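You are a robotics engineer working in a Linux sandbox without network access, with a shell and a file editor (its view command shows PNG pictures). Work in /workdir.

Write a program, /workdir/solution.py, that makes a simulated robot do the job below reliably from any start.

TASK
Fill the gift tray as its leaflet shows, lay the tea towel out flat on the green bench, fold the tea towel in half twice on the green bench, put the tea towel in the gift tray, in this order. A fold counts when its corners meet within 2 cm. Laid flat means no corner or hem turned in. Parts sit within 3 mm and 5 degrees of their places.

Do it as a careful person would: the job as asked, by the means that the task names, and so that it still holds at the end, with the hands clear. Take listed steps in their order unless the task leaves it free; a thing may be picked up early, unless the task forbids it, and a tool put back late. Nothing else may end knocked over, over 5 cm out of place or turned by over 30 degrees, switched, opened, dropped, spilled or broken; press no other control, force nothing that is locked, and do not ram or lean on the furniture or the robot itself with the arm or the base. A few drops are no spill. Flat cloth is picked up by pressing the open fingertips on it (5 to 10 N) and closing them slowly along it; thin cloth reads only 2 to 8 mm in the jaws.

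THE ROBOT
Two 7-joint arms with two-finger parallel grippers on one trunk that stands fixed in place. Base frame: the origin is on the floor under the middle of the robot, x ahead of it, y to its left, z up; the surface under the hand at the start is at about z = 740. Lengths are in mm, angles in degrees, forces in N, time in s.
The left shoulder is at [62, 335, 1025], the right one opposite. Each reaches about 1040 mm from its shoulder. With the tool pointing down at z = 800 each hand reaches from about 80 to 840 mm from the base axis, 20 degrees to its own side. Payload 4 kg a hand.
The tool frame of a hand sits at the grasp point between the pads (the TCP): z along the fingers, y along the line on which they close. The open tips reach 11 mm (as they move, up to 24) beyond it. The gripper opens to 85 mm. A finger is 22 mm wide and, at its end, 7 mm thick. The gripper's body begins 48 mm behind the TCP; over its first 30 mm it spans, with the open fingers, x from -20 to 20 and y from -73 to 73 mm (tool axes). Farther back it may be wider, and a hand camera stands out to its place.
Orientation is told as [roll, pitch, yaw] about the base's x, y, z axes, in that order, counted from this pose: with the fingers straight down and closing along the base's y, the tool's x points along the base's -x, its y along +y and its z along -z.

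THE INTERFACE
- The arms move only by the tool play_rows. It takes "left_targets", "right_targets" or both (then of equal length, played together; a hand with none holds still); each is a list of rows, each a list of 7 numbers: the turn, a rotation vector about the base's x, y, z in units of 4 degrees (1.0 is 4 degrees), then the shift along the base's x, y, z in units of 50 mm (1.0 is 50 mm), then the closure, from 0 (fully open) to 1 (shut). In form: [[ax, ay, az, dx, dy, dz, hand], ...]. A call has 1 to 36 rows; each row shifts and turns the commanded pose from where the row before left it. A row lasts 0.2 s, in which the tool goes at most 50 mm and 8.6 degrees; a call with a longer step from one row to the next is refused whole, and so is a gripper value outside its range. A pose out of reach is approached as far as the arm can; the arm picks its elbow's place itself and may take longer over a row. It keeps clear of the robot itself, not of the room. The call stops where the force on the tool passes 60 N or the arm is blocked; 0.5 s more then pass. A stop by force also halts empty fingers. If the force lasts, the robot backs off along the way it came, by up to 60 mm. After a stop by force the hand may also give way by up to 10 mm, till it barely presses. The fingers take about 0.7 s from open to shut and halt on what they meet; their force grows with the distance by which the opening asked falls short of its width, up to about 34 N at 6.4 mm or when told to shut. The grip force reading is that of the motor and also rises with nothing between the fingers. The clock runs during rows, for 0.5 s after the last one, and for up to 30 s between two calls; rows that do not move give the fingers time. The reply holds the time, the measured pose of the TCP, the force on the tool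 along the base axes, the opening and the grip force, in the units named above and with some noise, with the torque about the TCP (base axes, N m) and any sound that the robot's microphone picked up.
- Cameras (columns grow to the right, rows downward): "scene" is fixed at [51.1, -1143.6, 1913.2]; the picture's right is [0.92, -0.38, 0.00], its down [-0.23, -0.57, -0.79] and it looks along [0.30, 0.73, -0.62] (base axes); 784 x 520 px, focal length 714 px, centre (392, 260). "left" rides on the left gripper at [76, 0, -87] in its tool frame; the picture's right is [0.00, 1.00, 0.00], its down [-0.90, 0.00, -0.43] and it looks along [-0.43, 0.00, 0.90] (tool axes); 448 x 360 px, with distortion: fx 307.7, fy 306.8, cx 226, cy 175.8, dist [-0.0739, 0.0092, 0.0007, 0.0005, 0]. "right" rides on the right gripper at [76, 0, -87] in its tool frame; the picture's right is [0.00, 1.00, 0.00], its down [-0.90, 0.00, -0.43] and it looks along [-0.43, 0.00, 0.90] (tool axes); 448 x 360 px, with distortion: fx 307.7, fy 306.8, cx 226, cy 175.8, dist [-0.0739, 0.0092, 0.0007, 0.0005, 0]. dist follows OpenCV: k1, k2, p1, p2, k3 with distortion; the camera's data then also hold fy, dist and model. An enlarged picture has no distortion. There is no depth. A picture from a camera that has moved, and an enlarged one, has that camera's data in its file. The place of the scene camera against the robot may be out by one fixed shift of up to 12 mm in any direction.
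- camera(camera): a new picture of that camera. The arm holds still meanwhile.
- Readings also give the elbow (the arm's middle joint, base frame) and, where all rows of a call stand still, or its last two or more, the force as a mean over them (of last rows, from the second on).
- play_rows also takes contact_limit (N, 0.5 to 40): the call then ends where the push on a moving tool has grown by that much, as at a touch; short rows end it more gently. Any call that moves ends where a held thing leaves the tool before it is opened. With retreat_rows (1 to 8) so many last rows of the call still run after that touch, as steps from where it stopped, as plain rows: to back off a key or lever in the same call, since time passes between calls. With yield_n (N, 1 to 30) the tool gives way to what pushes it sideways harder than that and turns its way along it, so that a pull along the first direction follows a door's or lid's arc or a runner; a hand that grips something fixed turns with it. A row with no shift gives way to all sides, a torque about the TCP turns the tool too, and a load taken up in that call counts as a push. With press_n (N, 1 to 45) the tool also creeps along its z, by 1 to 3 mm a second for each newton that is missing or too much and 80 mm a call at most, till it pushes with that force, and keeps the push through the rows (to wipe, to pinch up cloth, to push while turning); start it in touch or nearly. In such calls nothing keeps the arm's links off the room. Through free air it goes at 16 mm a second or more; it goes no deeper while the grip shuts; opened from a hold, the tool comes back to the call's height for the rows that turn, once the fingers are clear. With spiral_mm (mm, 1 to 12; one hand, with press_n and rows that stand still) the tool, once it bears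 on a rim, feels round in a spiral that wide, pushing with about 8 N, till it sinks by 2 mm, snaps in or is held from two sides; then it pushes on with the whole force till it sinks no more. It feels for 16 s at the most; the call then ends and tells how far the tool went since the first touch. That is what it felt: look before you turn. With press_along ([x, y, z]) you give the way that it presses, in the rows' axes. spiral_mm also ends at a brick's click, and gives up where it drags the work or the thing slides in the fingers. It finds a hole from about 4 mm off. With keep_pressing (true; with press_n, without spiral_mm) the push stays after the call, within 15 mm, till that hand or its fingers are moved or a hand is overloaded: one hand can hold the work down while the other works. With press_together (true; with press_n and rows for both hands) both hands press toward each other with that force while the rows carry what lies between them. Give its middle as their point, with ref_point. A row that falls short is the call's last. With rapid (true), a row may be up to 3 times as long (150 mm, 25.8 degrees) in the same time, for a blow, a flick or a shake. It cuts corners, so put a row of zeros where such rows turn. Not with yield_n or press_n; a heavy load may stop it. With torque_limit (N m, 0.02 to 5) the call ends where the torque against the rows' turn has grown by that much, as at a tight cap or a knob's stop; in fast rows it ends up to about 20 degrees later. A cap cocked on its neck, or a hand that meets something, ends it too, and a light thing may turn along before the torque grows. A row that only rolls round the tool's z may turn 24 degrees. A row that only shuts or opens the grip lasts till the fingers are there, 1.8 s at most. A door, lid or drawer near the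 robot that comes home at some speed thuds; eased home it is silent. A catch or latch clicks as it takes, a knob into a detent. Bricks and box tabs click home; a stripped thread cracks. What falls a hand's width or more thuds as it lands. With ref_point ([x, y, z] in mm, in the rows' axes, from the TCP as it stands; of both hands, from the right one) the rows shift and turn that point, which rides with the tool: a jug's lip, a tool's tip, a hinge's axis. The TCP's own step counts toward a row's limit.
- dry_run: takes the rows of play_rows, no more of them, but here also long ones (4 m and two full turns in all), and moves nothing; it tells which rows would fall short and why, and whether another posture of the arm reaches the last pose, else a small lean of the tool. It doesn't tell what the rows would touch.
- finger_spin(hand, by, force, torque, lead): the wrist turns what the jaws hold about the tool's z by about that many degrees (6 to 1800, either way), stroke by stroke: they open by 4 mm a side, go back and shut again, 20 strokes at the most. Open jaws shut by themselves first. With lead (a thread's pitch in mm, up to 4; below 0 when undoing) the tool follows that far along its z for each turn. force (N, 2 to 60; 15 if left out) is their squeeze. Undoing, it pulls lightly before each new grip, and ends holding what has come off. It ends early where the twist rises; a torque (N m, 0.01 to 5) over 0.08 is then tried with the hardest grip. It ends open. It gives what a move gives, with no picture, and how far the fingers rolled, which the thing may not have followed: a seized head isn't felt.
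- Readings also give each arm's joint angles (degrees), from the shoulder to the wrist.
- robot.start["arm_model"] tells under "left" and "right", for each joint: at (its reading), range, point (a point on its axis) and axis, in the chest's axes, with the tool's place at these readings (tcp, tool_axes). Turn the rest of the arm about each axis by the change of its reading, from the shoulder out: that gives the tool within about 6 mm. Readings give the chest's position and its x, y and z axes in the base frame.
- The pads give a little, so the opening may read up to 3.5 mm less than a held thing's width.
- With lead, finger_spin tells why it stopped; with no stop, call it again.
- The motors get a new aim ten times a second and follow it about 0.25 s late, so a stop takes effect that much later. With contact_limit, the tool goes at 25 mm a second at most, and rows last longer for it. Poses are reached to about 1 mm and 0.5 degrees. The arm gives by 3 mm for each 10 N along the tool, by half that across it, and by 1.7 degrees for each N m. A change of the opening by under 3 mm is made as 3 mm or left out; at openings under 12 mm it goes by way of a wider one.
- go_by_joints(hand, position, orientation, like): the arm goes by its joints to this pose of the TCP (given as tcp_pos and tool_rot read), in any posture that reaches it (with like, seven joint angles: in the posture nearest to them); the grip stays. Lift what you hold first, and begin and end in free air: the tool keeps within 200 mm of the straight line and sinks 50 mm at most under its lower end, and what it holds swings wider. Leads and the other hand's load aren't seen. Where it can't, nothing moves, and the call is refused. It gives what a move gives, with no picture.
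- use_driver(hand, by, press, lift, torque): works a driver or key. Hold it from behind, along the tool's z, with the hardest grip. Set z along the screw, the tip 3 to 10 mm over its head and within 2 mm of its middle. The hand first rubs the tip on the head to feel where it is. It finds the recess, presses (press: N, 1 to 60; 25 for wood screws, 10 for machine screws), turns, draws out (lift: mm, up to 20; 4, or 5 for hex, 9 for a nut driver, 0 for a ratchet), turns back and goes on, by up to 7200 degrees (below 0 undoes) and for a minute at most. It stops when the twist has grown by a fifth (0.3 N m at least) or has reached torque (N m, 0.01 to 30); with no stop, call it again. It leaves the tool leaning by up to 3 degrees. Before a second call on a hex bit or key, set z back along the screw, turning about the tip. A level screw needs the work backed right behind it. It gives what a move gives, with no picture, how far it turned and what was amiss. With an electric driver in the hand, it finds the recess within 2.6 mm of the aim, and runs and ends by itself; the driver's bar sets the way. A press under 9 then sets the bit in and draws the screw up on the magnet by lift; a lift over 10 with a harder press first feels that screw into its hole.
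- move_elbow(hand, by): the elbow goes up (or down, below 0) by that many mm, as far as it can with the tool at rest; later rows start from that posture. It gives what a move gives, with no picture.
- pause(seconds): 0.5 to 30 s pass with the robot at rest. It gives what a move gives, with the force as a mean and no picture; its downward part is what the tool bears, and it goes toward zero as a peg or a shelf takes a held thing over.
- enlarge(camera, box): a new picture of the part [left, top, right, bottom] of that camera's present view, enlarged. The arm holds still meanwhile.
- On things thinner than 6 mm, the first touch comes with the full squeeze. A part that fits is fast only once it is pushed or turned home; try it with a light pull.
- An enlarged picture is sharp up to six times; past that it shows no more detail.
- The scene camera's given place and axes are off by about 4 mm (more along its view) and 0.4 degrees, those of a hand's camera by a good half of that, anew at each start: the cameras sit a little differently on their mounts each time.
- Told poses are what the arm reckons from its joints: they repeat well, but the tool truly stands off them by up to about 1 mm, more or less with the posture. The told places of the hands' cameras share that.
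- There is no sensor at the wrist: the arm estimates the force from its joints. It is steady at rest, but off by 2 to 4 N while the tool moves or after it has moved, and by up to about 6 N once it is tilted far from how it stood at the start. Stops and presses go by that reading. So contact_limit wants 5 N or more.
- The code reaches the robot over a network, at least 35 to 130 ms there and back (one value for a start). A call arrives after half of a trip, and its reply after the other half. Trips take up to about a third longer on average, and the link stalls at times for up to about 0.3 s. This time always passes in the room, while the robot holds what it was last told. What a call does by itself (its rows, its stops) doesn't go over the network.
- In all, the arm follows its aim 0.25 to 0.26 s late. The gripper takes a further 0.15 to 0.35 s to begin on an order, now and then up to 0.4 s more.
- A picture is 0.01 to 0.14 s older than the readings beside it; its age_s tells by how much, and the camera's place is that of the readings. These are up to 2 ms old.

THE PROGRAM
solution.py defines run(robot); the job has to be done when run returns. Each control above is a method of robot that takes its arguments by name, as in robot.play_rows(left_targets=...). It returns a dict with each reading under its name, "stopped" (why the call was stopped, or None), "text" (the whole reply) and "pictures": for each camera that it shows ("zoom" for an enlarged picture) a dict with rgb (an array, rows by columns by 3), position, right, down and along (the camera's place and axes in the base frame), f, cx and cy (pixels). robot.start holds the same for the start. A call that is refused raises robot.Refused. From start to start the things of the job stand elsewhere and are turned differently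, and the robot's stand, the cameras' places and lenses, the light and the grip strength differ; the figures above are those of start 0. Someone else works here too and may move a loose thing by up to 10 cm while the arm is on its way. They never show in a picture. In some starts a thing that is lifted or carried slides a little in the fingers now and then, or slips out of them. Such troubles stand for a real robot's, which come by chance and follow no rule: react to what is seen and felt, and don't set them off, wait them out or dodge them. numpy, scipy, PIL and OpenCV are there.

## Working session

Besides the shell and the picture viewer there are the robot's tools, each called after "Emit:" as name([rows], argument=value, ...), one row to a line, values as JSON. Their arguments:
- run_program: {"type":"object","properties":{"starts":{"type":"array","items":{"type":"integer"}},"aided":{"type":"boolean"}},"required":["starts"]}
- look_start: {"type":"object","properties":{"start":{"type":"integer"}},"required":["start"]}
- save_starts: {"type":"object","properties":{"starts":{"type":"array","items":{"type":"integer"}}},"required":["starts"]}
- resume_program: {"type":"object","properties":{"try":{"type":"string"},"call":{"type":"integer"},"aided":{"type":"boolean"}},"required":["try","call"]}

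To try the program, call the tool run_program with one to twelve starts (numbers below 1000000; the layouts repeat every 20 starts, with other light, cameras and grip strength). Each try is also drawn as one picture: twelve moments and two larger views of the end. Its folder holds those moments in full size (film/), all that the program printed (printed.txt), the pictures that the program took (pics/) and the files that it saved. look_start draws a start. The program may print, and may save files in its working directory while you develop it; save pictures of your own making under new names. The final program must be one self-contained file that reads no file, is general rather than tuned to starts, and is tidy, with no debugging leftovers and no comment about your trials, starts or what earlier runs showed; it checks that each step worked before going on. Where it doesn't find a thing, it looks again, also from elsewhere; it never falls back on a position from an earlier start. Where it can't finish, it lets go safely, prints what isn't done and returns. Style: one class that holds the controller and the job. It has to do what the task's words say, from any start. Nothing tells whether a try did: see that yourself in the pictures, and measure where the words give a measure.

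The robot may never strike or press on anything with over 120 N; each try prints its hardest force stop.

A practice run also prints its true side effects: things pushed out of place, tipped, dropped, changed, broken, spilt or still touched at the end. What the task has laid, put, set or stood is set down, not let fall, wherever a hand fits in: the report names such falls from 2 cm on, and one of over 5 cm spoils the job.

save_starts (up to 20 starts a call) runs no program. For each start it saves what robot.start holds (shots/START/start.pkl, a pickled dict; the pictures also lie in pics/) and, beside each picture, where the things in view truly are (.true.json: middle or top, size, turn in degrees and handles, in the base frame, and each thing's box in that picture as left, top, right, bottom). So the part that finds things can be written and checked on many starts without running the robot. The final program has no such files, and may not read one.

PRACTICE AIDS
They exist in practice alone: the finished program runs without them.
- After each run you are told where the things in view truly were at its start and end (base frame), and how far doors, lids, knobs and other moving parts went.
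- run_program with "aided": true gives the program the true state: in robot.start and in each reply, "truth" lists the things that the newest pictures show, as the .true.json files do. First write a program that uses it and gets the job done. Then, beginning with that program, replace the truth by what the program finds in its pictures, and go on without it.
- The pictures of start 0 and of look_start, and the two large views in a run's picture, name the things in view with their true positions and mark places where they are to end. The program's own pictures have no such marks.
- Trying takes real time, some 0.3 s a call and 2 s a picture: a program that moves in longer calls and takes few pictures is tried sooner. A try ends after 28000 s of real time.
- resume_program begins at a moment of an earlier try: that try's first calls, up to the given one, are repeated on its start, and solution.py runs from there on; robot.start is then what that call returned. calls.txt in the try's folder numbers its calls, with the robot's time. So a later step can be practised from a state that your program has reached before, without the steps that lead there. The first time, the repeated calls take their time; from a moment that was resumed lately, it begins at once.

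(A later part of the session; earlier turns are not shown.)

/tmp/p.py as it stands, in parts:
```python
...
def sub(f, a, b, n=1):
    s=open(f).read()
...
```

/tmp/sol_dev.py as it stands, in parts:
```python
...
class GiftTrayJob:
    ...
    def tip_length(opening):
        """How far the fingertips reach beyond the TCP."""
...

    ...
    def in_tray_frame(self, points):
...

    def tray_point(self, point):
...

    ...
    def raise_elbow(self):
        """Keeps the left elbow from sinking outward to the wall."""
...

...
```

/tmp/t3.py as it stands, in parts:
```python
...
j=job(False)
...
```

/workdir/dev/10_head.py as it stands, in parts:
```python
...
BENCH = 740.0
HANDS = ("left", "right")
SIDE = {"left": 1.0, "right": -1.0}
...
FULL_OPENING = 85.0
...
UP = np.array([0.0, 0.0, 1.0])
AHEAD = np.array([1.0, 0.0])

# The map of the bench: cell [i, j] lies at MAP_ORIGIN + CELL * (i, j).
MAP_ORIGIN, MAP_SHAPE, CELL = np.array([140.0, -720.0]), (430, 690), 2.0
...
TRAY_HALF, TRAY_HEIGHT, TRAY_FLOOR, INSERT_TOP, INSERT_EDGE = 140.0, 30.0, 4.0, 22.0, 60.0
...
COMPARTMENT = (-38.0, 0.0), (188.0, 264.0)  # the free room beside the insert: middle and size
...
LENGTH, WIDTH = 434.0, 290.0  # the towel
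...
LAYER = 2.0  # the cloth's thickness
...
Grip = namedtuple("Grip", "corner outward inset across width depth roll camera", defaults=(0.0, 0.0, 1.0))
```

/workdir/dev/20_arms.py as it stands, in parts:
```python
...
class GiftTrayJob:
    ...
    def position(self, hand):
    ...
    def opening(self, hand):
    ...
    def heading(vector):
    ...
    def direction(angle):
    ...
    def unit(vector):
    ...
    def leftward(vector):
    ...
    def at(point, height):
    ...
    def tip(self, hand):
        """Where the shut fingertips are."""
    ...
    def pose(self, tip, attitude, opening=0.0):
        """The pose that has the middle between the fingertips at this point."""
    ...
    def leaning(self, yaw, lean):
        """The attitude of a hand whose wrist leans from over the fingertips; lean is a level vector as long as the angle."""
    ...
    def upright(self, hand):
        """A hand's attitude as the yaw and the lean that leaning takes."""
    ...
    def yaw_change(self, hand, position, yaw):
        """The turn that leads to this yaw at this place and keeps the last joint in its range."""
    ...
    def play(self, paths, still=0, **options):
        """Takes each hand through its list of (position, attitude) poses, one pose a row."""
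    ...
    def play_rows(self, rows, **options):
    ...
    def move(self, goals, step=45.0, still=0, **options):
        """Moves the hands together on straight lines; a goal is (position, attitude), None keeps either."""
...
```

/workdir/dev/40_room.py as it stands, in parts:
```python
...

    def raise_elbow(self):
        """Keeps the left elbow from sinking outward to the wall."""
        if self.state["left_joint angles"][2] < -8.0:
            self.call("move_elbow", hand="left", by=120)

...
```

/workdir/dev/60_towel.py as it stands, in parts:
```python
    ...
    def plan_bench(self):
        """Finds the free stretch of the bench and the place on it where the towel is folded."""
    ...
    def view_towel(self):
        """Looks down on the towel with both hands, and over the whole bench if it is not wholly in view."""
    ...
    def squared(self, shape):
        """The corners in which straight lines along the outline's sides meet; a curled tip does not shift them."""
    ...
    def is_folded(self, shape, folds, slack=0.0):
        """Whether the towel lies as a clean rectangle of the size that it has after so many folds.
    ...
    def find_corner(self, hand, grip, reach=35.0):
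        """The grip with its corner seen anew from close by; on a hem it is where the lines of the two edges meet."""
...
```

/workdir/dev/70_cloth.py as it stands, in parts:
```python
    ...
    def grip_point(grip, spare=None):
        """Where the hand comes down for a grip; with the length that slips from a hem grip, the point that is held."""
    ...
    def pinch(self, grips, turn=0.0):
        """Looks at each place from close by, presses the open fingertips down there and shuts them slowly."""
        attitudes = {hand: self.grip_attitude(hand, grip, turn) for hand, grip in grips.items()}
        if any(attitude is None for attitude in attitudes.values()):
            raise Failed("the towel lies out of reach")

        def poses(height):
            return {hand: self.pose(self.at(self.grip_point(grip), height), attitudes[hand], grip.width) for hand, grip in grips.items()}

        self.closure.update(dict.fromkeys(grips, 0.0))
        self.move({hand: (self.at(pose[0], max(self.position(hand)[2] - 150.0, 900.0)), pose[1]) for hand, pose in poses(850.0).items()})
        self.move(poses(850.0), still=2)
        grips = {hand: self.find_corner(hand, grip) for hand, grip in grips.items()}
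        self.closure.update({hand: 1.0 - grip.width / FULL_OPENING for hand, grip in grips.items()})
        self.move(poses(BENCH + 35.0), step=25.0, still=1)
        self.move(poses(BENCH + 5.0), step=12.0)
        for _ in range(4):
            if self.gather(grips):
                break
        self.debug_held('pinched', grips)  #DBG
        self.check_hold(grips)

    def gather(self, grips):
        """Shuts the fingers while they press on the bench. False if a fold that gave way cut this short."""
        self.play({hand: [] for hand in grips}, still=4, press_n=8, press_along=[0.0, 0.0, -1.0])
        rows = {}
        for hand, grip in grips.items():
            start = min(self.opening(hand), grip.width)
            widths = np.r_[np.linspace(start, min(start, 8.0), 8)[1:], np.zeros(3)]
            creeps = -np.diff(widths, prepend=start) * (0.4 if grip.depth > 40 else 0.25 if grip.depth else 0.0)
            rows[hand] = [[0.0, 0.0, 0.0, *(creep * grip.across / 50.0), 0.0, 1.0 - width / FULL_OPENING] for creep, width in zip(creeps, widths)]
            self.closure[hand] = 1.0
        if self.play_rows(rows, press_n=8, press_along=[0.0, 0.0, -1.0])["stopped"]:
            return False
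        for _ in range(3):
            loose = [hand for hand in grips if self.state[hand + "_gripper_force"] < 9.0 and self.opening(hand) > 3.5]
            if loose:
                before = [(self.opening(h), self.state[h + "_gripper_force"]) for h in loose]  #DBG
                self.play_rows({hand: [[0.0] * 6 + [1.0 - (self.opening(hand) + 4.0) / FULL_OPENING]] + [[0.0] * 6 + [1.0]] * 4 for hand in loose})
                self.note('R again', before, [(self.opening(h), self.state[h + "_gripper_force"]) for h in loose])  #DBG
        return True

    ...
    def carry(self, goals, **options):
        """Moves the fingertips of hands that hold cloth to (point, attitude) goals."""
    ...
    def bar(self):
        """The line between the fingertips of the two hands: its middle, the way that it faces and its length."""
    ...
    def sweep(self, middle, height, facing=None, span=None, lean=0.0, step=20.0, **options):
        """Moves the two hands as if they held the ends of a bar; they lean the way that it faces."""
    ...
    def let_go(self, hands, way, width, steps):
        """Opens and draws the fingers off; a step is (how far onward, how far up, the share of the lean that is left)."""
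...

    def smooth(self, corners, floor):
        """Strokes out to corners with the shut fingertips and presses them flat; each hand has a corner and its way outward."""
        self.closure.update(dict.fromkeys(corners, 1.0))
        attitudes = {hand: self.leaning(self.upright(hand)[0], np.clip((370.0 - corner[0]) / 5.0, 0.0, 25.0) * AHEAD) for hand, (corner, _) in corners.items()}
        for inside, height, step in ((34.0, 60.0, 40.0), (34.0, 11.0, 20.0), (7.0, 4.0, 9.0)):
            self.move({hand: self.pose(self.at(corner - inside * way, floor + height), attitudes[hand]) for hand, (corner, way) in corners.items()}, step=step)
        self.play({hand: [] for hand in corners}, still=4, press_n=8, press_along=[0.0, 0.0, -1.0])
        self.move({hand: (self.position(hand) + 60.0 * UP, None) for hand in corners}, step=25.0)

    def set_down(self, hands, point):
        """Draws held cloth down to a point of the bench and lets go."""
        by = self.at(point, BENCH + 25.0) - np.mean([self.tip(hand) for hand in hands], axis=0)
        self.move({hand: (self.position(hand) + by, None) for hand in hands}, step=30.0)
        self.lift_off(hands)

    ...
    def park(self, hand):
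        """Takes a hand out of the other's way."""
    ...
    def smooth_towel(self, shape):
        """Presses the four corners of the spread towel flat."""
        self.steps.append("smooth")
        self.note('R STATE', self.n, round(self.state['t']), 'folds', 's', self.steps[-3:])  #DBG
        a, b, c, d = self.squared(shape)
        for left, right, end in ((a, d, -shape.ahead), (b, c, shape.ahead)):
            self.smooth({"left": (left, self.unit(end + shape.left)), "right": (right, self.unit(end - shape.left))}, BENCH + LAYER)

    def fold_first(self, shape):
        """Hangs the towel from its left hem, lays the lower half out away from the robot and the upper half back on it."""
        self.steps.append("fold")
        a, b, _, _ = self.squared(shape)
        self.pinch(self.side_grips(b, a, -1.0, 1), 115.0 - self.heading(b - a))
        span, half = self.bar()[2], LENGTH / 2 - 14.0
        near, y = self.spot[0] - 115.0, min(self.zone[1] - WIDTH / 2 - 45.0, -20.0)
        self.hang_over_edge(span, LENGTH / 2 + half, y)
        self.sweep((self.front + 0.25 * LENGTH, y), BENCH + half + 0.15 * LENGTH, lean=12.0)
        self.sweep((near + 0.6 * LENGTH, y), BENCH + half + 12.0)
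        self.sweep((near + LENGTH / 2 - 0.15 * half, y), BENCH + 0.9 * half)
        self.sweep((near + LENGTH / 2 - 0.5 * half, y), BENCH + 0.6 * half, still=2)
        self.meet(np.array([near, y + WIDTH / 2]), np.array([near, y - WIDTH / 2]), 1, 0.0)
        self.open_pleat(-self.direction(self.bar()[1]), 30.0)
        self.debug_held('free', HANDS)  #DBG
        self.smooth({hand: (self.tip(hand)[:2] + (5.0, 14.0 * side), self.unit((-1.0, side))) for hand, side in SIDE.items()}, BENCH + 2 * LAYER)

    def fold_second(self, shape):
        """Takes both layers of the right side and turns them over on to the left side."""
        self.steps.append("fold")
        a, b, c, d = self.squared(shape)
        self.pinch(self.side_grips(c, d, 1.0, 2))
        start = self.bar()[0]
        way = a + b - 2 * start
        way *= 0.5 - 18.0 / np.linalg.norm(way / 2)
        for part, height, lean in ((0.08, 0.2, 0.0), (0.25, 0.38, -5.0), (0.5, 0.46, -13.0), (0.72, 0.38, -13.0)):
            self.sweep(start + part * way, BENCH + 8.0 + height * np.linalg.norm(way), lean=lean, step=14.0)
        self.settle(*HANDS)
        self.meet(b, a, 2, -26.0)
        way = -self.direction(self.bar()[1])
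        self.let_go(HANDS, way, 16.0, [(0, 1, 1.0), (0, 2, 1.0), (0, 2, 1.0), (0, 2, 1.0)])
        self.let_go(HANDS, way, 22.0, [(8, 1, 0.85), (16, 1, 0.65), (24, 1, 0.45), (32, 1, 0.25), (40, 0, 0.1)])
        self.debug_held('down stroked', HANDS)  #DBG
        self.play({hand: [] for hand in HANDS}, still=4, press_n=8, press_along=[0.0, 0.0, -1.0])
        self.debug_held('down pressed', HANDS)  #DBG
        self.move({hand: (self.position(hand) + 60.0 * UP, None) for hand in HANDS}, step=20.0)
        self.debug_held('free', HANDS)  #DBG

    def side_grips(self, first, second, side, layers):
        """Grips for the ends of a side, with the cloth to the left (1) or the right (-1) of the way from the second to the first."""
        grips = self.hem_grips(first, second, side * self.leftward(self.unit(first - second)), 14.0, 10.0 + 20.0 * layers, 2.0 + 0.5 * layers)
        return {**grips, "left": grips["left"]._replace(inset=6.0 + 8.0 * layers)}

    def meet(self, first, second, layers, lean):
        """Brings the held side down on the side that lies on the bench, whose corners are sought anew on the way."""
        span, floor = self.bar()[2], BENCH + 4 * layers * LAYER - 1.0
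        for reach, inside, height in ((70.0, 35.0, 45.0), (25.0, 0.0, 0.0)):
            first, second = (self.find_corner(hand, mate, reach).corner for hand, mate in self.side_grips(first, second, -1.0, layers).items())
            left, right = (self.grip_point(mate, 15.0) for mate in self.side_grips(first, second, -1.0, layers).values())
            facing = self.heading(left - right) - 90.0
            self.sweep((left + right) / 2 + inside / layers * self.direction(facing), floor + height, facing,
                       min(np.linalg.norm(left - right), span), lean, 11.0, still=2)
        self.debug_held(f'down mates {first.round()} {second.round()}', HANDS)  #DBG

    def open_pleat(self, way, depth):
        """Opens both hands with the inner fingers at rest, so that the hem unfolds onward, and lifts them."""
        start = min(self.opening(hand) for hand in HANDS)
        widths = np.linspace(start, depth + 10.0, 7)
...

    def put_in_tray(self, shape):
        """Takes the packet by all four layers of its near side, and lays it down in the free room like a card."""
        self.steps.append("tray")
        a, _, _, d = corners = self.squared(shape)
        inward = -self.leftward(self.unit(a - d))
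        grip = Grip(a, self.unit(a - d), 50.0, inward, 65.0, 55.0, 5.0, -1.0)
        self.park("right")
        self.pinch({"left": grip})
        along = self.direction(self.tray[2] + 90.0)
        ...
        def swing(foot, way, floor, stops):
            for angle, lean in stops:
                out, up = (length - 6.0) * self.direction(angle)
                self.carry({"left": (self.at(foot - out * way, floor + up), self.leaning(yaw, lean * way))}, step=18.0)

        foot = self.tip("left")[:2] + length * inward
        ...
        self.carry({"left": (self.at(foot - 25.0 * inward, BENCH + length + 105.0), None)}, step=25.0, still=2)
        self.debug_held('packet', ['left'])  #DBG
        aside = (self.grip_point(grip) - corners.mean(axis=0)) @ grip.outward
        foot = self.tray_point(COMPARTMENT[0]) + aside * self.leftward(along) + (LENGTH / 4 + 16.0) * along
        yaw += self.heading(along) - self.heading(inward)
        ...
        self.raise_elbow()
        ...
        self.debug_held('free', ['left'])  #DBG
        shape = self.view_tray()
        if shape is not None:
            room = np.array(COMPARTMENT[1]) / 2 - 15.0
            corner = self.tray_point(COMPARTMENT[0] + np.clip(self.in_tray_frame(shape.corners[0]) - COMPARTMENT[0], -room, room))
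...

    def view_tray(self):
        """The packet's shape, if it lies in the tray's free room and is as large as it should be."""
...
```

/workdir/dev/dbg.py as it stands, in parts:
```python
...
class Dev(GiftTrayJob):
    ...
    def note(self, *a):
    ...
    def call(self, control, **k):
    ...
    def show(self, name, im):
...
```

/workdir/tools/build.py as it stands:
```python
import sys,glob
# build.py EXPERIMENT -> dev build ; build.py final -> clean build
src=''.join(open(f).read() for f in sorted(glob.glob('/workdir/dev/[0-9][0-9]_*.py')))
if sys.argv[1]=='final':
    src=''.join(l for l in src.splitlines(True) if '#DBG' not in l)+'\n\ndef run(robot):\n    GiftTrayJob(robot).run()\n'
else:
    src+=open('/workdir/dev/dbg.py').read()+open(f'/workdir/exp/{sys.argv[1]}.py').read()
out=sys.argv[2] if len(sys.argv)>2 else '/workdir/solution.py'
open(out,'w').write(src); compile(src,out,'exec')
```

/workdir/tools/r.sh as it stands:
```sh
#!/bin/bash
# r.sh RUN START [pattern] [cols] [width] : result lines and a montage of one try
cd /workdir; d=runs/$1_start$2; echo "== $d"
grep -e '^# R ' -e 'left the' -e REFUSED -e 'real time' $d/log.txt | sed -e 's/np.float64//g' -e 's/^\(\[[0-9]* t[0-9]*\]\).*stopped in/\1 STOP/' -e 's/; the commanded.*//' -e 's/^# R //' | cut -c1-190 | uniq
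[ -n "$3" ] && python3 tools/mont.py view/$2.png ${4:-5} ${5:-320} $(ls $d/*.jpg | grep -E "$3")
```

```bash
cd /workdir && grep -B14 'TROUBLE.*held up' runs/077_start125/log.txt | cut -c1-330 | tail -9; grep -B3 'TROUBLE.*held up' runs/077_start128/log.txt | cut -c1-330 | head -4;  grep -B14 'TROUBLE.*moved' runs/077_start130/log.txt | cut -c1-220 | tail -14; grep -B12 'TROUBLE' runs/077_start126/log.txt | cut -c1-250 | tail -12
```

```text
[339 t482]  L p[441.5 68.1 902.8] a[83 0 18] F[0.7 -0.7 -3.0] o7.9 g33.2 j3=-64 j7=35 ey=336 
[340 t484]  L p[511.6 59.4 1039.9] a[83 0 18] F[0.5 -0.9 -3.2] o7.9 g33.2 j3=-62 j7=46 ey=274 
# saved 079_packet
# R packet 341 [7.9] [[504, 60, 1017]] TRUE [[517,100,1037],[500,87,1015],[504,81,1021],[511,97,1040]] open 0.08 top 1053 d [31,26,7,9,28,29]
[342 t489]  L p[615.8 345.2 1049.8] a[88 0 10] F[0.3 -0.5 -2.3] o7.9 g33.5 j3=-61 j7=74 ey=435 the left upper arm leant on something, up to 68 N | hardest press of base, trunk or arm so far: 63 N | stops so far: 1 | stopped in row 15 (left hand): the arm was blocked (upper arm on something outside); the commanded pose is now the
[343 t491]  L p[621.6 353.9 1049.9] a[88 0 10] F[0.0 -2.3 -2.2] o7.9 g33.5 j3=-60 j7=77 ey=435 the left upper arm leant on something, up to 65 N | hardest press of base, trunk or arm so far: 63 N | stops so far: 2 | stopped in row 3 (left hand): the arm was blocked (upper arm on something outside); the commanded pose is now the 
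[344 t492]  L p[622.5 364.1 1047.8] a[88 0 9] F[-0.6 -0.4 -3.0] o7.9 g33.5 j3=-59 j7=77 ey=440 the left upper arm leant on something, up to 32 N | hardest press of base, trunk or arm so far: 63 N | stops so far: 3 | stopped in row 2 (left hand): the arm was blocked (upper arm on something outside); the commanded pose is now the 
[345 t493]  L p[623.2 365.2 1045.3] a[88 0 9] F[1.6 -0.8 0.1] o7.9 g33.3 j3=-59 j7=78 ey=441 the left upper arm leant on something, up to 68 N | hardest press of base, trunk or arm so far: 64 N | stops so far: 4 | stopped in row 2 (left hand): the arm was blocked (upper arm on something outside); the commanded pose is now the me
# R TROUBLE 345 the arm is held up
[467 t662]  L p[559.9 293.1 1039.1] a[86 0 12] F[-0.5 -0.8 1.3] o12.4 g25.4 j3=-63 j7=64 ey=441 the left upper arm leant on something, up to 66 N | hardest press of base, trunk or arm so far: 64 N | stops so far: 2 | stopped in row 3 (left hand): the arm was blocked (upper arm on something outside); the commanded pose is now the
[468 t663]  L p[561.0 293.3 1037.8] a[85 0 12] F[-0.3 -0.5 1.0] o12.4 g24.9 j3=-63 j7=66 ey=441 the left upper arm leant on something, up to 64 N | hardest press of base, trunk or arm so far: 64 N | stops so far: 3 | stopped in row 3 (left hand): the arm was blocked (upper arm on something outside); the commanded pose is now the
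[469 t664]  L p[561.4 292.8 1036.6] a[84 0 12] F[0.0 -0.2 1.0] o12.4 g24.8 j3=-63 j7=67 ey=441 the left upper arm leant on something, up to 66 N | hardest press of base, trunk or arm so far: 64 N | stops so far: 4 | stopped in row 3 (left hand): the arm was blocked (upper arm on something outside); the commanded pose is now the 
# R TROUBLE 469 the arm is held up
# R pinched 319 [5.6, 11.2] [[525, -132, 742], [351, -133, 742]] TRUE [[334,108,741],[348,-139,742],[340,-140,768],[336,106,747]] open 0.45 top 768 d [247,247,7,27,250,245]
[320 t453]  L p[525.1 -110.3 809.8] a[-178 0 0] F[2.1 0.3 0.6] o4.4 g20.7 j3=-28 j7=-60 ey=140 R p[349.9 -116.0 812.1] a[-178 0 0] F[0.4 -1.6 -0.7] o11.2 g33.3 j3=-39 j7=-71 ey=-302 
[321 t455]  L p[526.1 -72.6 854.5] a[-178 0 5] F[-0.4 -1.9 -1.6] o4.4 g20.9 j3=-31 j7=-57 ey=195 R p[351.4 -78.1 854.8] a[-178 0 5] F[-0.4 -1.9 -0.7] o11.2 g32.8 j3=-42 j7=-72 ey=-277 
[322 t457]  L p[526.1 -14.9 872.3] a[-178 0 13] F[-0.1 -2.2 -1.5] o3.6 g34.2 j3=-38 j7=-50 ey=283 R p[352.1 -19.9 873.0] a[-178 0 13] F[0.2 -0.9 0.5] o10.8 g32.8 j3=-38 j7=-77 ey=-206 
[323 t458]  L p[526.5 33.5 854.3] a[-178 0 13] F[1.8 -3.6 0.6] o3.6 g33.8 j3=-38 j7=-46 ey=314 R p[352.0 28.6 853.3] a[-178 0 13] F[-0.1 -1.9 -0.8] o10.8 g33.0 j3=-36 j7=-79 ey=-165 
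[324 t459]  L p[526.6 33.5 854.2] a[-178 0 13] F[1.1 -3.3 0.4] o3.6 g34.1 j3=-38 j7=-46 ey=314 R p[351.8 28.3 853.6] a[-178 0 13] F[0.0 -2.0 -0.9] o10.8 g33.1 j3=-36 j7=-79 ey=-165 
# saved 067_corner
# corner [546. 127.] [555.1 142.6] true minus seen [[-215.0, -43.0, 7.0], [-52.0, -215.0, 1.0]]
# saved 068_corner
# corner [335.1 118.4] [337.6 112.5] true minus seen [[-1.0, -11.0, 1.0], [2.0, -12.0, 7.0]]
[327 t462]  L p[534.8 97.4 822.0] a[-171 0 26] F[0.0 -2.5 0.2] o3.6 g34.0 j3=-44 j7=-36 ey=417 R p[361.5 72.9 821.6] a[-172 0 26] F[-0.8 -1.3 1.7] o10.8 g32.8 j3=-32 j7=-75 ey=-70 
# saved 069_corner
# corner [555.1 142.6] [550. 171.] true minus seen [[-21.0, -214.0, 1.0], [-208.0, -76.0, 7.0]]
# R TROUBLE 328 the towel was moved
[411 t649]  L p[455.3 110.3 885.9] a[-90 0 0] F[0.0 0.3 -1.3] o1.9 g9.4 j3=-5 j7=-122 ey=245 R p[455.8 -157.1 885.0] a[-90 0 0] F[0.7 0.8 -1.3] o1.1 g17.7 j3=-61 j7=28 ey=-406 
# saved 073_corner
# corner [340. 121.] [311. 129.] true minus seen [[2.0, -1.0, 1.0], [144.0, -9.0, 136.0]]
# saved 074_corner
# corner [ 340. -169.] [ 307. -166.] true minus seen [[-1.0, -1.0, 1.0], [142.0, 5.0, 105.0]]
[414 t652]  L p[360.6 115.0 816.2] a[-91 0 0] F[-0.3 -0.1 -1.0] o1.9 g9.8 j3=-5 j7=-129 ey=228 R p[356.4 -152.6 815.9] a[-91 0 0] F[1.5 -0.1 -0.6] o1.1 g17.7 j3=-55 j7=8 ey=-372 
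# saved 075_corner
# corner [311. 129.] [304.4 131.1] true minus seen [[5.0, -1.0, 1.0], [57.0, -7.0, 66.0]]
# saved 076_corner
# corner [ 307. -166.] [ 297.8 -165.8] true minus seen [[-1.0, 1.0, 3.0], [50.0, 9.0, 37.0]]
[417 t654]  L p[319.7 116.2 772.0] a[-91 0 0] F[-0.8 1.1 0.8] o1.9 g9.9 j3=-3 j7=-134 ey=197 R p[313.2 -151.8 771.0] a[-92 0 0] F[0.3 -0.5 -0.6] o0.0 g7.4 j3=-46 j7=-9 ey=-328 stopped in row 8 (right hand): the held thing left the tool; the commanded
# R TROUBLE 417 the towel is not in the fingers
```

```bash
cd /workdir && cat > exp/prim.py <<'EOF'
def nudge(j, hand, point, by, floor, force=6, yaw=None):
    j.closure[hand]=1.0
    att=j.leaning(j.upright(hand)[0] if yaw is None else yaw, np.clip((370.0-point[0])/5.0,0.0,25.0)*AHEAD)
    for h,step in ((60.0,40.0),(6.0,15.0)): j.move({hand:j.pose(j.at(point,floor+h),att)},step=step)
    j.play({hand:[]},still=3,press_n=force,press_along=[0.0,0.0,-1.0])
    j.debug_held('pressed',[])
    n=int(np.ceil(np.linalg.norm(by)/5.0))
    j.play_rows({hand:[[0,0,0,*(np.asarray(by)/n/50.0),0,1.0]]*n+[[0]*6+[1.0]]},press_n=force,press_along=[0.0,0.0,-1.0])
    j.debug_held('dragged',[hand])
    j.move({hand:(j.position(hand)+60.0*UP,None)},step=25.0)
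    j.debug_held('free',[hand])
def iron(j, spots, floor, reach, force=8):
    """spots: hand -> (point, way, yaw)"""
    for h in spots: j.closure[h]=1.0
    for hh,step in ((60.0,40.0),(6.0,15.0)): j.move({h:j.pose(j.at(p,floor+hh),(yaw,0.0,0.0)) for h,(p,way,yaw) in spots.items()},step=step)
    j.play({h:[] for h in spots},still=3,press_n=force,press_along=[0.0,0.0,-1.0])
    widths=np.linspace(0.0,reach,9)
    rows={h:[[0,0,0,*(more/2*way/50.0),(j.tip_length(w)-j.tip_length(w-more))/50.0,1.0-w/FULL_OPENING] for more,w in zip(np.diff(widths),widths[1:])] for h,(p,way,yaw) in spots.items()}
    for h in spots:
        rows[h]=[[0.0]*6+[r[-1]] for r in rows[h][:1]]+[[*a[:6],b[6]] for a,b in zip(rows[h],rows[h][1:]+rows[h][-1:])]
        j.closure[h]=rows[h][-1][-1]
    j.play_rows(rows,press_n=force,press_along=[0.0,0.0,-1.0])
    j.debug_held('ironed',list(spots))
    j.move({h:(j.position(h)+60.0*UP,None) for h in spots},step=25.0)
    j.debug_held('free',list(spots))
def spine_transfer(j, shape, depth=50.0, roll=5.0, held=48.0):
    j.steps.append('tray')
    a,b,c,d=corners=j.squared(shape)
    outward=j.unit(d-c); inward=-j.leftward(outward)
    grip=Grip(d,outward,np.linalg.norm(d-c)/2,inward,depth+10.0,depth,roll,-1.0)
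    j.park('right'); j.raise_elbow()
    real=j.find_corner; j.find_corner=lambda h,g,reach=0: g
    j.pinch({'left':grip}); j.find_corner=real
    along=j.direction(j.tray[2]+90.0); along*=np.sign(along[0]); across=j.leftward(along)
    length,yaw=WIDTH/2-held,j.upright('left')[0]
    def swing(foot,way,floor,stops):
        for angle,lean in stops:
            out,up=(length-4.0)*j.direction(angle)
            j.carry({'left':(j.at(foot-out*way,floor+up),j.leaning(yaw,lean*way))},step=18.0)
    foot=j.tip('left')[:2]+length*inward
    swing(foot,inward,BENCH+4.0,((25.0,5.0),(55.0,10.0)))
    j.carry({'left':(j.at(foot-20.0*inward,BENCH+length+115.0),None)},step=25.0,still=2)
    j.debug_held('packet',['left']); j.show('scene',j.call('camera',camera='scene')['pictures']['scene']['rgb'][100:460,150:598])
    j.raise_elbow()
    foot=j.tray_point(COMPARTMENT[0])+WIDTH/4*across
    yaw+=j.heading(across)-j.heading(inward)
    j.carry({'left':(j.at(foot-5*across,BENCH+length+115.0),j.leaning(yaw,-8.0*across))},step=25.0)
    j.raise_elbow()
    j.carry({'left':(j.at(foot,BENCH+length+25.0),None)},step=20.0,still=3)
    j.debug_held('packet over',['left'])
    swing(foot-8*across,across,BENCH+TRAY_FLOOR+6.0,((80.0,-8.0),(58.0,-8.0),(35.0,-4.0),(15.0,0.0)))
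    j.carry({'left':(j.at(foot-(length+2)*across,BENCH+TRAY_FLOOR+10.0),(yaw,0,0))},step=12.0,still=1)
    j.debug_held('down',['left'])
    j.let_go(['left'],-across,40.0,[(on,up,1.0) for on,up in ((2,0),(5,1),(10,2),(15,3),(15,12),(15,30),(15,65))])
    j.debug_held('free',['left'])
    j.view_tray()
EOF
cat exp/prim.py > exp/t3.py; cat >> exp/t3.py <<'EOF'
def experiment(j):
    j.refind(); j.plan_bench(); j.steps.append('fold')
    shape=j.view_towel()
    a=j.squared(shape)[0]
    j.park('right')
    nudge(j,'left',a+(22,-42),(0,18),BENCH+8,yaw=90.0)
    iron(j,{'left':(a+(24,-75),np.array([0.0,1.0]),180.0)},BENCH+8,62.0)
    shape=j.view_towel()
    spine_transfer(j,shape)
EOF
python3 tools/build.py t3
```

```text
(no output)
```

Emit:
resume_program(try="073_start7", call=408, aided=true)

```text
start 7: the program ran to its end; ended at 595 s after 65 calls; force stops 0; side effects: none; picture: runs/078_start7/film.png
truly, at the start (base frame, mm): gift tray middle [419.0, 304.0, 755.0], turned -96.0 degrees; candle tin middle [538.0, 96.0, 761.0], turned -69.0 degrees; match jar middle [608.0, 135.0, 769.0], turned -74.0 degrees; beeswax votive middle [452.0, 69.0, 765.0], turned 117.0 degrees; tin lid middle [286.0, 15.0, 746.0], turned -87.0 degrees; jar cork middle [370.0, 39.0, 751.0], turned 32.0 degrees; tea towel middle [380.0, -123.0, 761.0], its own corners [[476.0, -21.0, 751.0], [485.0, -76.0, 746.0], [312.0, -248.0, 741.0], [407.0, -42.0, 762.0]], 21% lying open; green bench top [588.0, -244.0, 740.0], turned -90.0 degrees; gift tray top [422.0, 342.0, 744.0], turned -96.0 degrees; gift tray leaflet middle [761.0, 136.0, 873.0], turned -94.0 degrees
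truly, at the end (base frame, mm): gift tray middle [419.0, 304.0, 755.0], turned -96.0 degrees; candle tin middle [491.0, 201.0, 769.0], turned -69.0 degrees; match jar middle [406.0, 209.0, 777.0], turned -74.0 degrees; beeswax votive middle [325.0, 217.0, 773.0], turned 117.0 degrees; tin lid middle [491.0, 201.0, 787.0], turned -87.0 degrees; jar cork middle [406.0, 209.0, 808.0], turned 32.0 degrees; tea towel middle [421.0, 346.0, 755.0], its own corners [[335.0, 434.0, 752.0], [349.0, 431.0, 750.0], [332.0, 362.0, 745.0], [326.0, 416.0, 748.0]], 23% lying open; gift tray top [423.0, 342.0, 744.0], turned -96.0 degrees; yellow t-shirt middle [472.0, -568.0, 775.0], its own corners (two of the hem, then the upper outer ends) [[392.0, -564.0, 743.0], [468.0, -546.0, 742.0], [490.0, -667.0, 741.0], [412.0, -496.0, 743.0]], the middle of its top edge [565.0, -621.0, 742.0], 17% lying open; folded yellow t-shirt middle [460.0, -835.0, 771.0], turned -89.0 degrees; folded yellow t-shirt middle [457.0, -832.0, 750.0], turned -91.0 degrees; gift tray leaflet middle [761.0, 136.0, 873.0], turned -94.0 degrees
```

```bash
cd /workdir; tools/r.sh 078 7 'dragged|ironed|scene|packet|down|free|pinched|shape' 5 380
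```

```text
== runs/078_start7
zone [-468.  144.] [ 455. -135.] 656.0
view TRUE [[314,100,756],[323,98,749],[313,96,741],[315,77,747]] open 0.26 top 766 d [12,20,25,13,16,23]
pressed 23 [] [] TRUE [[316,99,759],[324,96,751],[313,96,741],[315,81,750]] open 0.26 top 766 d [12,18,20,15,18,18]
dragged 25 [0.0] [[337, 75, 744]] TRUE [[315,119,747],[323,115,744],[314,112,742],[316,97,749]] open 0.26 top 766 d [9,17,22,10,9,20]
free 27 [0.0] [[337, 77, 802]] TRUE [[316,119,752],[324,114,748],[315,113,741],[315,99,747]] open 0.26 top 766 d [10,15,21,11,13,18]
ironed 32 [63.6] [[340, 54, 738]] TRUE [[318,128,752],[327,123,748],[318,121,741],[318,112,750]] open 0.26 top 766 d [11,13,16,12,13,14]
[33 t555] STOP row 3 (left hand): the held thing left the tool
free 34 [61.9] [[339, 57, 779]] TRUE [[319,128,752],[328,123,748],[318,122,741],[318,113,748]] open 0.26 top 766 d [11,11,16,12,13,14]
view TRUE [[319,128,752],[328,123,748],[318,122,741],[318,113,748]] open 0.26 top 766 d [11,11,16,12,13,14]
pinched 47 [3.6] [[417, 9, 742]] TRUE [[317,123,751],[326,119,748],[317,117,741],[317,107,748]] open 0.23 top 777 d [10,12,16,12,12,15]
packet 51 [3.1] [[424, 86, 952]] TRUE [[363,114,829],[349,89,832],[330,88,821],[361,152,854]] open 0.1 top 986 d [29,78,46,22,43,68]
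packet over 55 [3.1] [[432, 411, 862]] TRUE [[349,421,745],[362,420,746],[351,369,745],[340,413,766]] open 0.1 top 896 d [13,50,24,52,52,31]
down 61 [3.1] [[421, 314, 754]] TRUE [[335,434,752],[349,431,750],[332,362,745],[326,416,748]] open 0.21 top 788 d [14,54,21,71,72,28]
free 63 [40.4] [[420, 299, 819]] TRUE [[335,434,752],[349,431,750],[332,362,745],[326,416,748]] open 0.23 top 786 d [14,54,21,71,72,28]
view TRUE [[335,434,752],[349,431,750],[332,362,745],[326,416,748]] open 0.23 top 786 d [14,54,21,71,72,28]
in tray 1.0 0.92 [[-84.0, -96.0], [-63.0, 100.0], [84.0, 75.0], [75.0, -98.0]]
# real time 283
```

View /workdir/view/7.png

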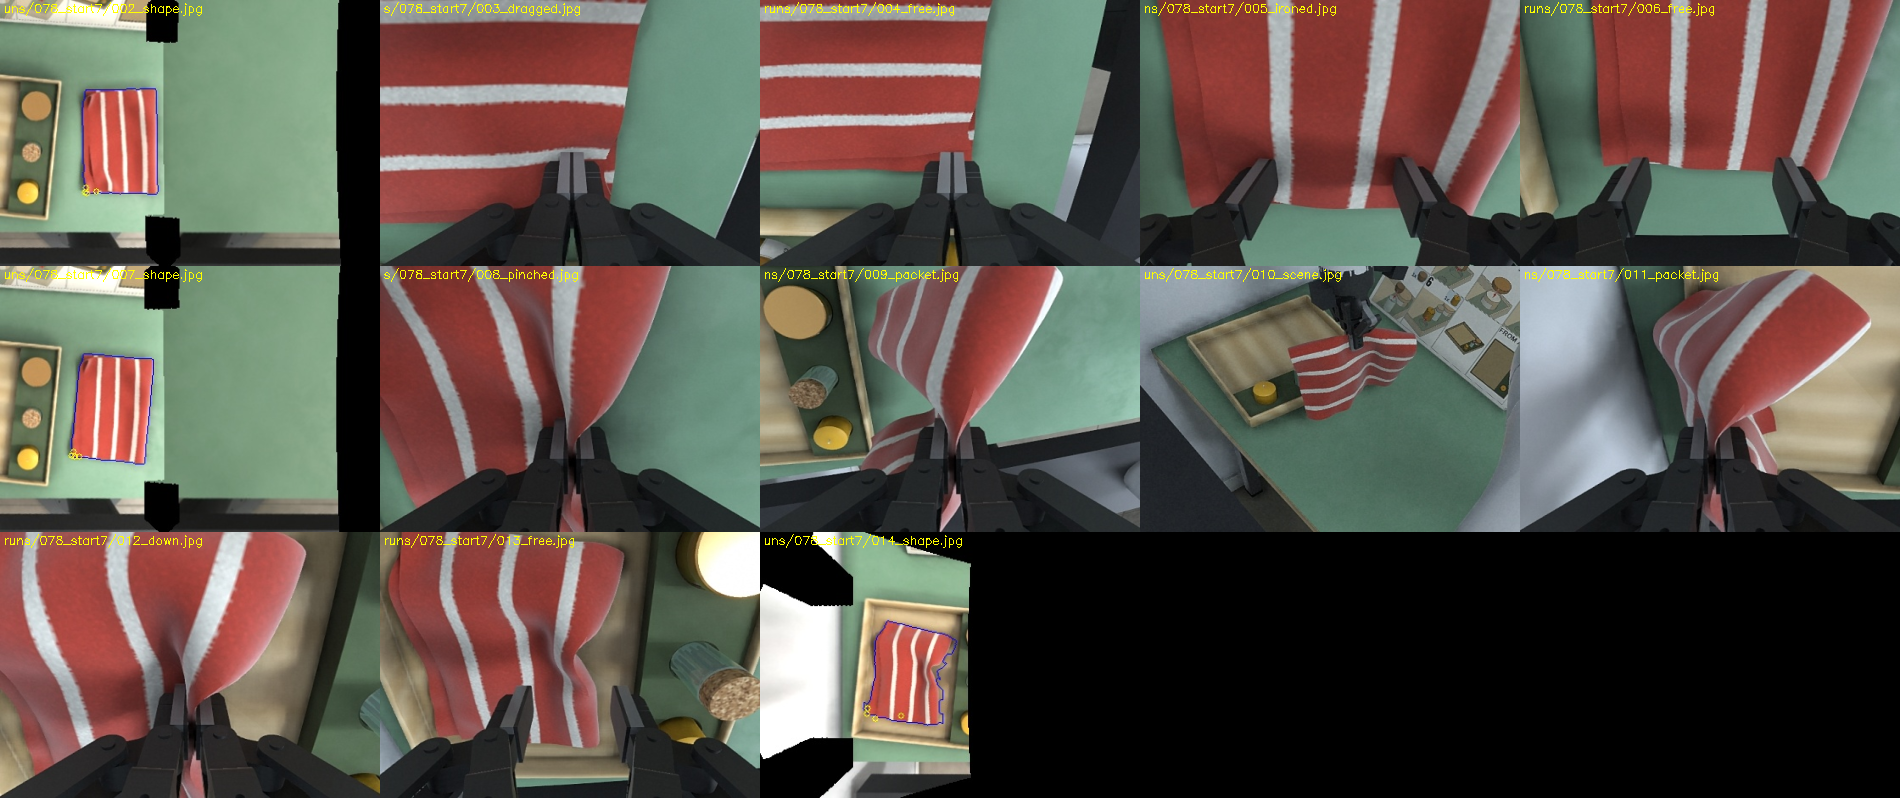

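```bash
cd /workdir && grep -e 'folded?' runs/077_start129/log.txt | tail -6 | cut -c1-150; python3 tools/mont.py view/a.png 6 300 runs/077_start129/07[3-9]*.jpg runs/077_start129/08[0-7]*.jpg runs/077_start126/05[2-4]*.jpg runs/077_start126/05[7-9]*.jpg runs/077_start126/06[2-4]*.jpg runs/077_start135/04[2-4]*.jpg runs/077_start135/05[3-5]*.jpg
```

```text
# R folded? 0 [435. 289. 423. 285.] gaps [3. 3. 3. 2.] 1.011 [0.99, 0.98, 0.99, 1.0]
# R folded? 0 [435. 289. 423. 285.] gaps [3. 3. 3. 2.] 1.011 [0.99, 0.98, 0.99, 1.0]
# R folded? 0 [434. 285. 420. 285.] gaps [4. 5. 7. 2.] 1.01 [0.99, 0.97, 0.99, 1.0]
# R folded? 0 [434. 285. 420. 285.] gaps [4. 5. 7. 2.] 1.01 [0.99, 0.97, 0.99, 1.0]
# R folded? 0 [436. 286. 420. 286.] gaps [ 4.  3. 13.  3.] 1.007 [0.99, 0.98, 0.99, 1.0]
# R folded? 0 [436. 286. 420. 286.] gaps [ 4.  3. 13.  3.] 1.007 [0.99, 0.98, 0.99, 1.0]
```

View /workdir/view/a.png

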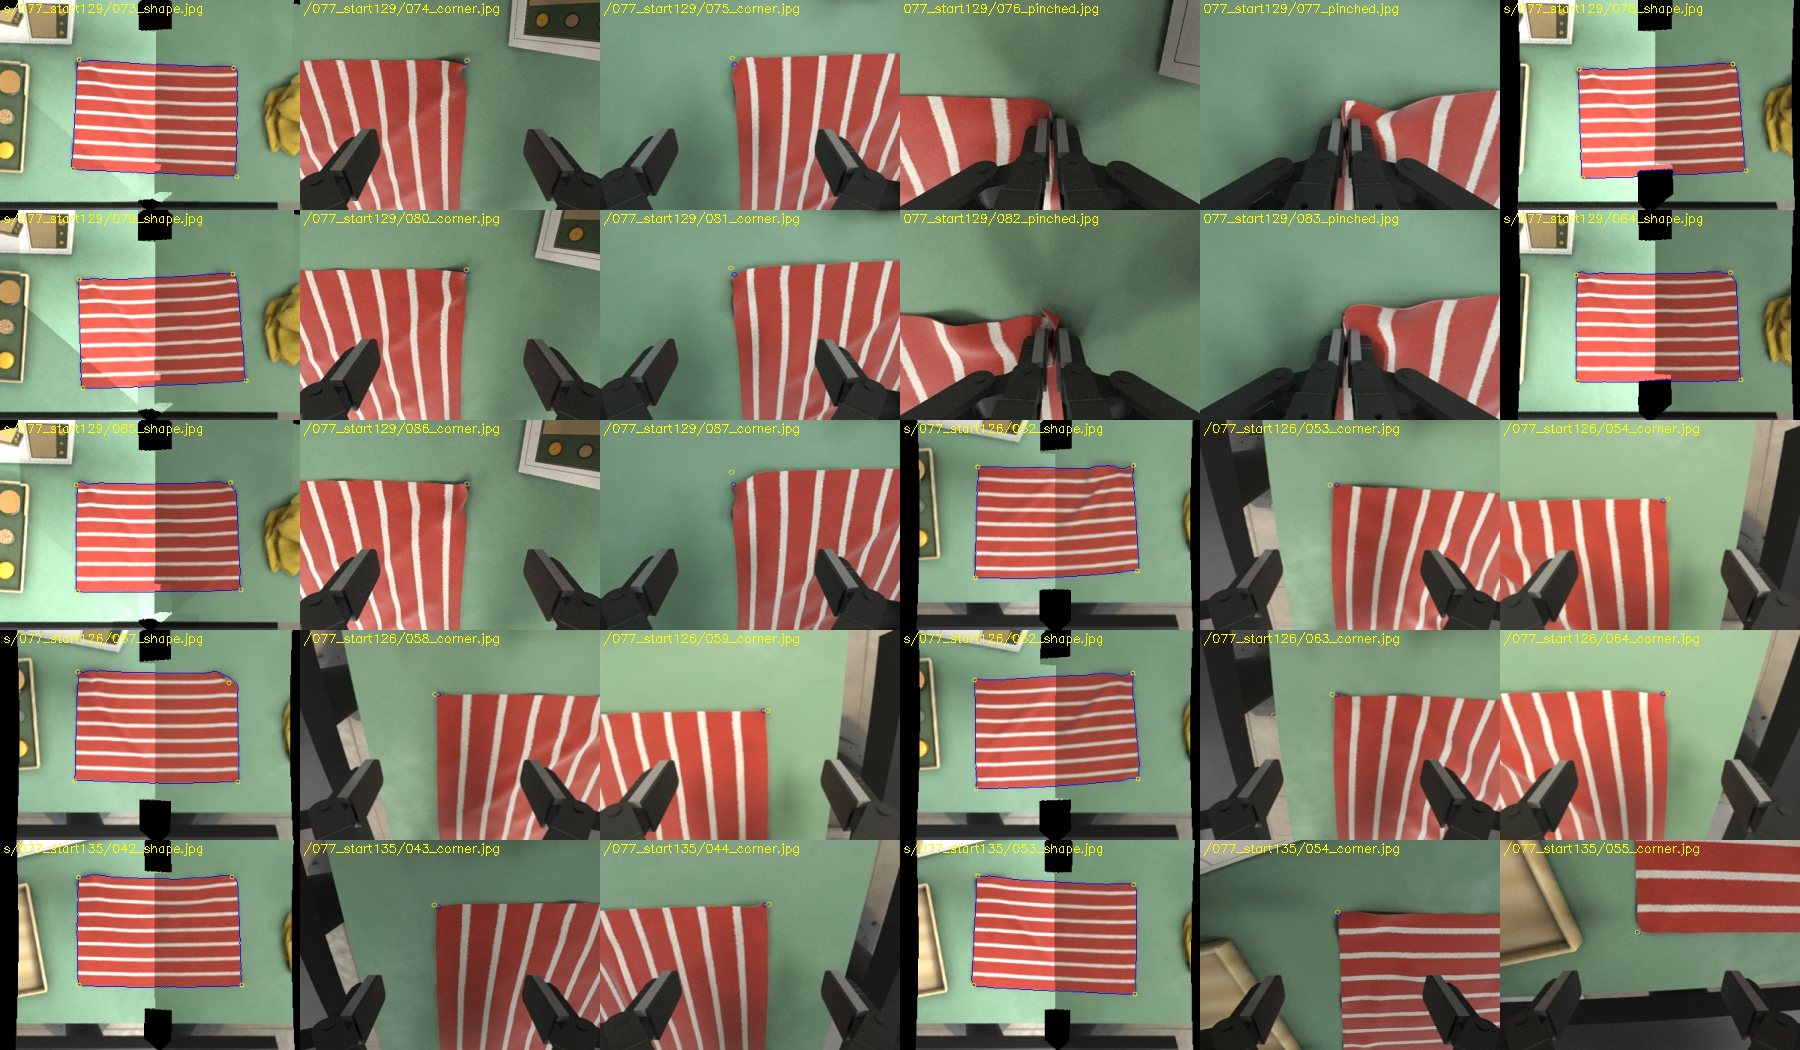

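```bash
cd /workdir && cp dev/70_cloth.py old/70_b077.py && cp dev/60_towel.py old/60_b077.py && python3 - <<'EOF'
exec(open('/tmp/p.py').read())
def cut(f,a,b,new):
    s=open(f).read(); i=s.index(a); k=s.index(b,i); open(f,'w').write(s[:i]+new+s[k:])
F='dev/70_cloth.py'
cut(F,'    def smooth(self, corners, floor):','    def set_down(','''    def spread_fingers(self, ways, reach, **options):
        """Opens each hand with its hind finger at rest, so that the other one goes this far its way."""
        widths = np.linspace(min(self.opening(hand) for hand in ways), reach, 9)
        rises = np.diff(self.tip_length(widths), prepend=self.tip_length(widths[0]))
        closures = 1.0 - np.r_[widths[1:], reach] / FULL_OPENING
        self.closure.update(dict.fromkeys(ways, closures[-1]))
        self.play_rows({hand: [[0.0, 0.0, 0.0, *(more / 100.0 * way), rise / 50.0, closure]
                               for more, rise, closure in zip(np.diff(widths, prepend=widths[0]), rises, closures)] for hand, way in ways.items()}, **options)

    def lift(self, hands, by):
        goals = {hand: (self.position(hand) + by * UP, None) for hand in hands}
        if self.move(goals, step=25.0)["stopped"]:
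            self.move(goals)

    def iron(self, strokes, floor, reach=70.0):
        """Pins the cloth with one finger and strokes it flat with the other; a stroke is the point where it ends and its way."""
        starts = {hand: (end - (reach + 4.0) * way, self.heading(way) + 90.0) for hand, (end, way) in strokes.items()}
        starts = {hand: (point, min(yaw, yaw + 180.0, key=lambda to: abs(self.yaw_change(hand, self.at(point, floor), to))))
                  for hand, (point, yaw) in starts.items()}
        self.closure.update(dict.fromkeys(strokes, 1.0))
        for height, step in ((55.0, 45.0), (5.0, 17.0)):
            self.move({hand: self.pose(self.at(point, floor + height), (yaw, 0.0, 0.0)) for hand, (point, yaw) in starts.items()}, step=step)
        self.play({hand: [] for hand in strokes}, still=3, **PRESS)
        self.spread_fingers({hand: way for hand, (_, way) in strokes.items()}, reach, **PRESS)
        self.lift(strokes, 60.0)
        self.debug_held('ironed', strokes)  #DBG

''')
sub(F,'press_n=8, press_along=[0.0, 0.0, -1.0]','**PRESS',n=0)
sub('dev/10_head.py','AHEAD = np.array([1.0, 0.0])\n','AHEAD = np.array([1.0, 0.0])\nPRESS = {"press_n": 8, "press_along": [0.0, 0.0, -1.0]}\n')
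cut(F,'        for left, right, end in ((a, d, -shape.ahead)','    def fold_first','''        self.iron({hand: (corner - 6.0 * way, way) for hand, corner, way in (
            ("left", b, self.unit(shape.ahead + 1.5 * shape.left)), ("right", c, self.unit(shape.ahead - 1.5 * shape.left)))}, BENCH + LAYER)

''')
sub(F,'''        a, b, c, d = self.squared(shape)
        self.iron({hand: (corner - 6.0''','''        _, b, c, _ = self.squared(shape)
        self.iron({hand: (corner - 6.0''')
sub(F,'"""Presses the four corners of the spread towel flat."""','"""Strokes the two corners flat by which the towel was laid out."""')
cut(F,'        self.meet(np.array([near, y + WIDTH / 2])','    def fold_second','''        corners = self.meet(np.array([near, y + WIDTH / 2]), np.array([near, y - WIDTH / 2]), 1, 0.0)
        way = -self.direction(self.bar()[1])
        self.spread_fingers(dict.fromkeys(HANDS, way), 40.0)
        self.lift(HANDS, 60.0)
        self.debug_held('free', HANDS)  #DBG
        ways = {hand: self.unit(way - 0.8 * side * self.leftward(way)) for hand, side in SIDE.items()}
        self.iron({hand: (corner - 8.0 * ways[hand], ways[hand]) for hand, corner in zip(HANDS, corners)}, BENCH + 2 * LAYER)

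''')
cut(F,'        self.meet(b, a, 2, -26.0)','    def side_grips','''        self.meet(b, a, 2, -26.0)
        way = -self.direction(self.bar()[1])
        ends = {hand: self.tip(hand)[:2] + 45.0 * way for hand in HANDS}
        self.let_go(HANDS, way, 16.0, [(0, 1, 1.0), (0, 2, 1.0), (0, 2, 1.0), (0, 2, 1.0)])
        self.debug_held('opened', [])  #DBG
        self.let_go(HANDS, way, 22.0, [(6, 4, 0.9), (13, 9, 0.8), (20, 16, 0.65), (27, 26, 0.5), (30, 45, 0.3), (20, 60, 0.1)])
        self.debug_held('free', HANDS)  #DBG
        self.iron({hand: (end, way) for hand, end in ends.items()}, BENCH + 4 * LAYER, 80.0)

''')
cut(F,'    def meet(self','    def put_in_tray','''    def meet(self, first, second, layers, lean):
        """Brings the held side down on the side that lies on the bench, whose corners are sought anew on the way. Gives these."""
        span, floor = self.bar()[2], BENCH + 4 * layers * LAYER - 1.0
        for reach, inside, height in ((70.0, 35.0, 45.0), (25.0, 0.0, 0.0)):
            if height or layers == 1:
                first, second = (self.find_corner(hand, mate, reach).corner for hand, mate in self.side_grips(first, second, -1.0, layers).items())
            left, right = (self.grip_point(mate, 10.0 if layers == 1 else -3.0) for mate in self.side_grips(first, second, -1.0, layers).values())
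            facing = self.heading(left - right) - 90.0
            self.sweep((left + right) / 2 + inside / layers * self.direction(facing), floor + height, facing,
                       min(np.linalg.norm(left - right), span), lean, 11.0, still=2)
        self.debug_held(f'down mates {first.round()} {second.round()}', HANDS)  #DBG
        return first, second

''')
sub(F,'((0.08, 0.2, 0.0), (0.25, 0.38, -5.0), (0.5, 0.46, -13.0), (0.72, 0.38, -13.0))','((0.08, 0.2, 0.0), (0.25, 0.38, -5.0), (0.5, 0.46, -13.0), (0.68, 0.4, -13.0))')
sub(F,'way *= 0.5 - 18.0 / np.linalg.norm(way / 2)','way *= 0.5 - 24.0 / np.linalg.norm(way / 2)')
# elbow
sub(F,'''        self.move(poses(850.0), still=2)
''','''        if "left" in grips:
            self.raise_elbow(-30.0)
        self.move(poses(850.0), still=2)
''')
sub('dev/40_room.py','''    def raise_elbow(self):''','''    def raise_elbow(self, limit=-8.0):''')
sub('dev/40_room.py','''        if self.state["left_joint angles"][2] < -8.0:
            self.call("move_elbow", hand="left", by=120)''','''        for _ in range(2):
            if self.state["left_joint angles"][2] < limit:
                self.call("move_elbow", hand="left", by=120)
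            limit -= 15.0''')
sub(F,'''        self.debug_held('packet', ['left'])  #DBG
''','''        self.debug_held('packet', ['left'])  #DBG
        self.raise_elbow()
''')
sub(F,'(LENGTH / 4 + 16.0) * along','(LENGTH / 4 + 10.0) * along')
cut(F,'            room = np.array(COMPARTMENT[1]) / 2 - 15.0','            shape = self.view_tray()\n        return','''            room = np.array(COMPARTMENT[1]) / 2 - 27.0
            corner = shape.corners[0] + 5.0 * along - 22.0 * self.leftward(along)
            corner = self.tray_point(COMPARTMENT[0] + np.clip(self.in_tray_frame(corner) - COMPARTMENT[0], -room, room))
            self.iron({"left": (corner, -along)}, BENCH + TRAY_FLOOR + 4 * LAYER, 75.0)
''')
EOF
cat exp/close.py > exp/m7.py; cat >> exp/m7.py <<'EOF'
def experiment(j):
    j.refind(); j.plan_bench()
    shape=j.view_towel(); j.is_folded(shape,0)
    j.smooth_towel(shape)
    shape=j.view_towel(); j.is_folded(shape,0)
    j.fold_first(shape)
    shape=j.view_towel(); j.is_folded(shape,1); j.note('R HALF',j.n)
    j.fold_second(shape)
    shape=j.view_towel(); j.is_folded(shape,2); j.note('R PACKET',j.n)
    j.put_in_tray(shape)
EOF
python3 tools/build.py m7 && python3 tools/check.py | grep -v 'unused local'
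```

```text
undefined attrs {'shots'}
unused methods {'run'}
unused attrs {'variant'}
unused globals {'closeup', 'json'}
```

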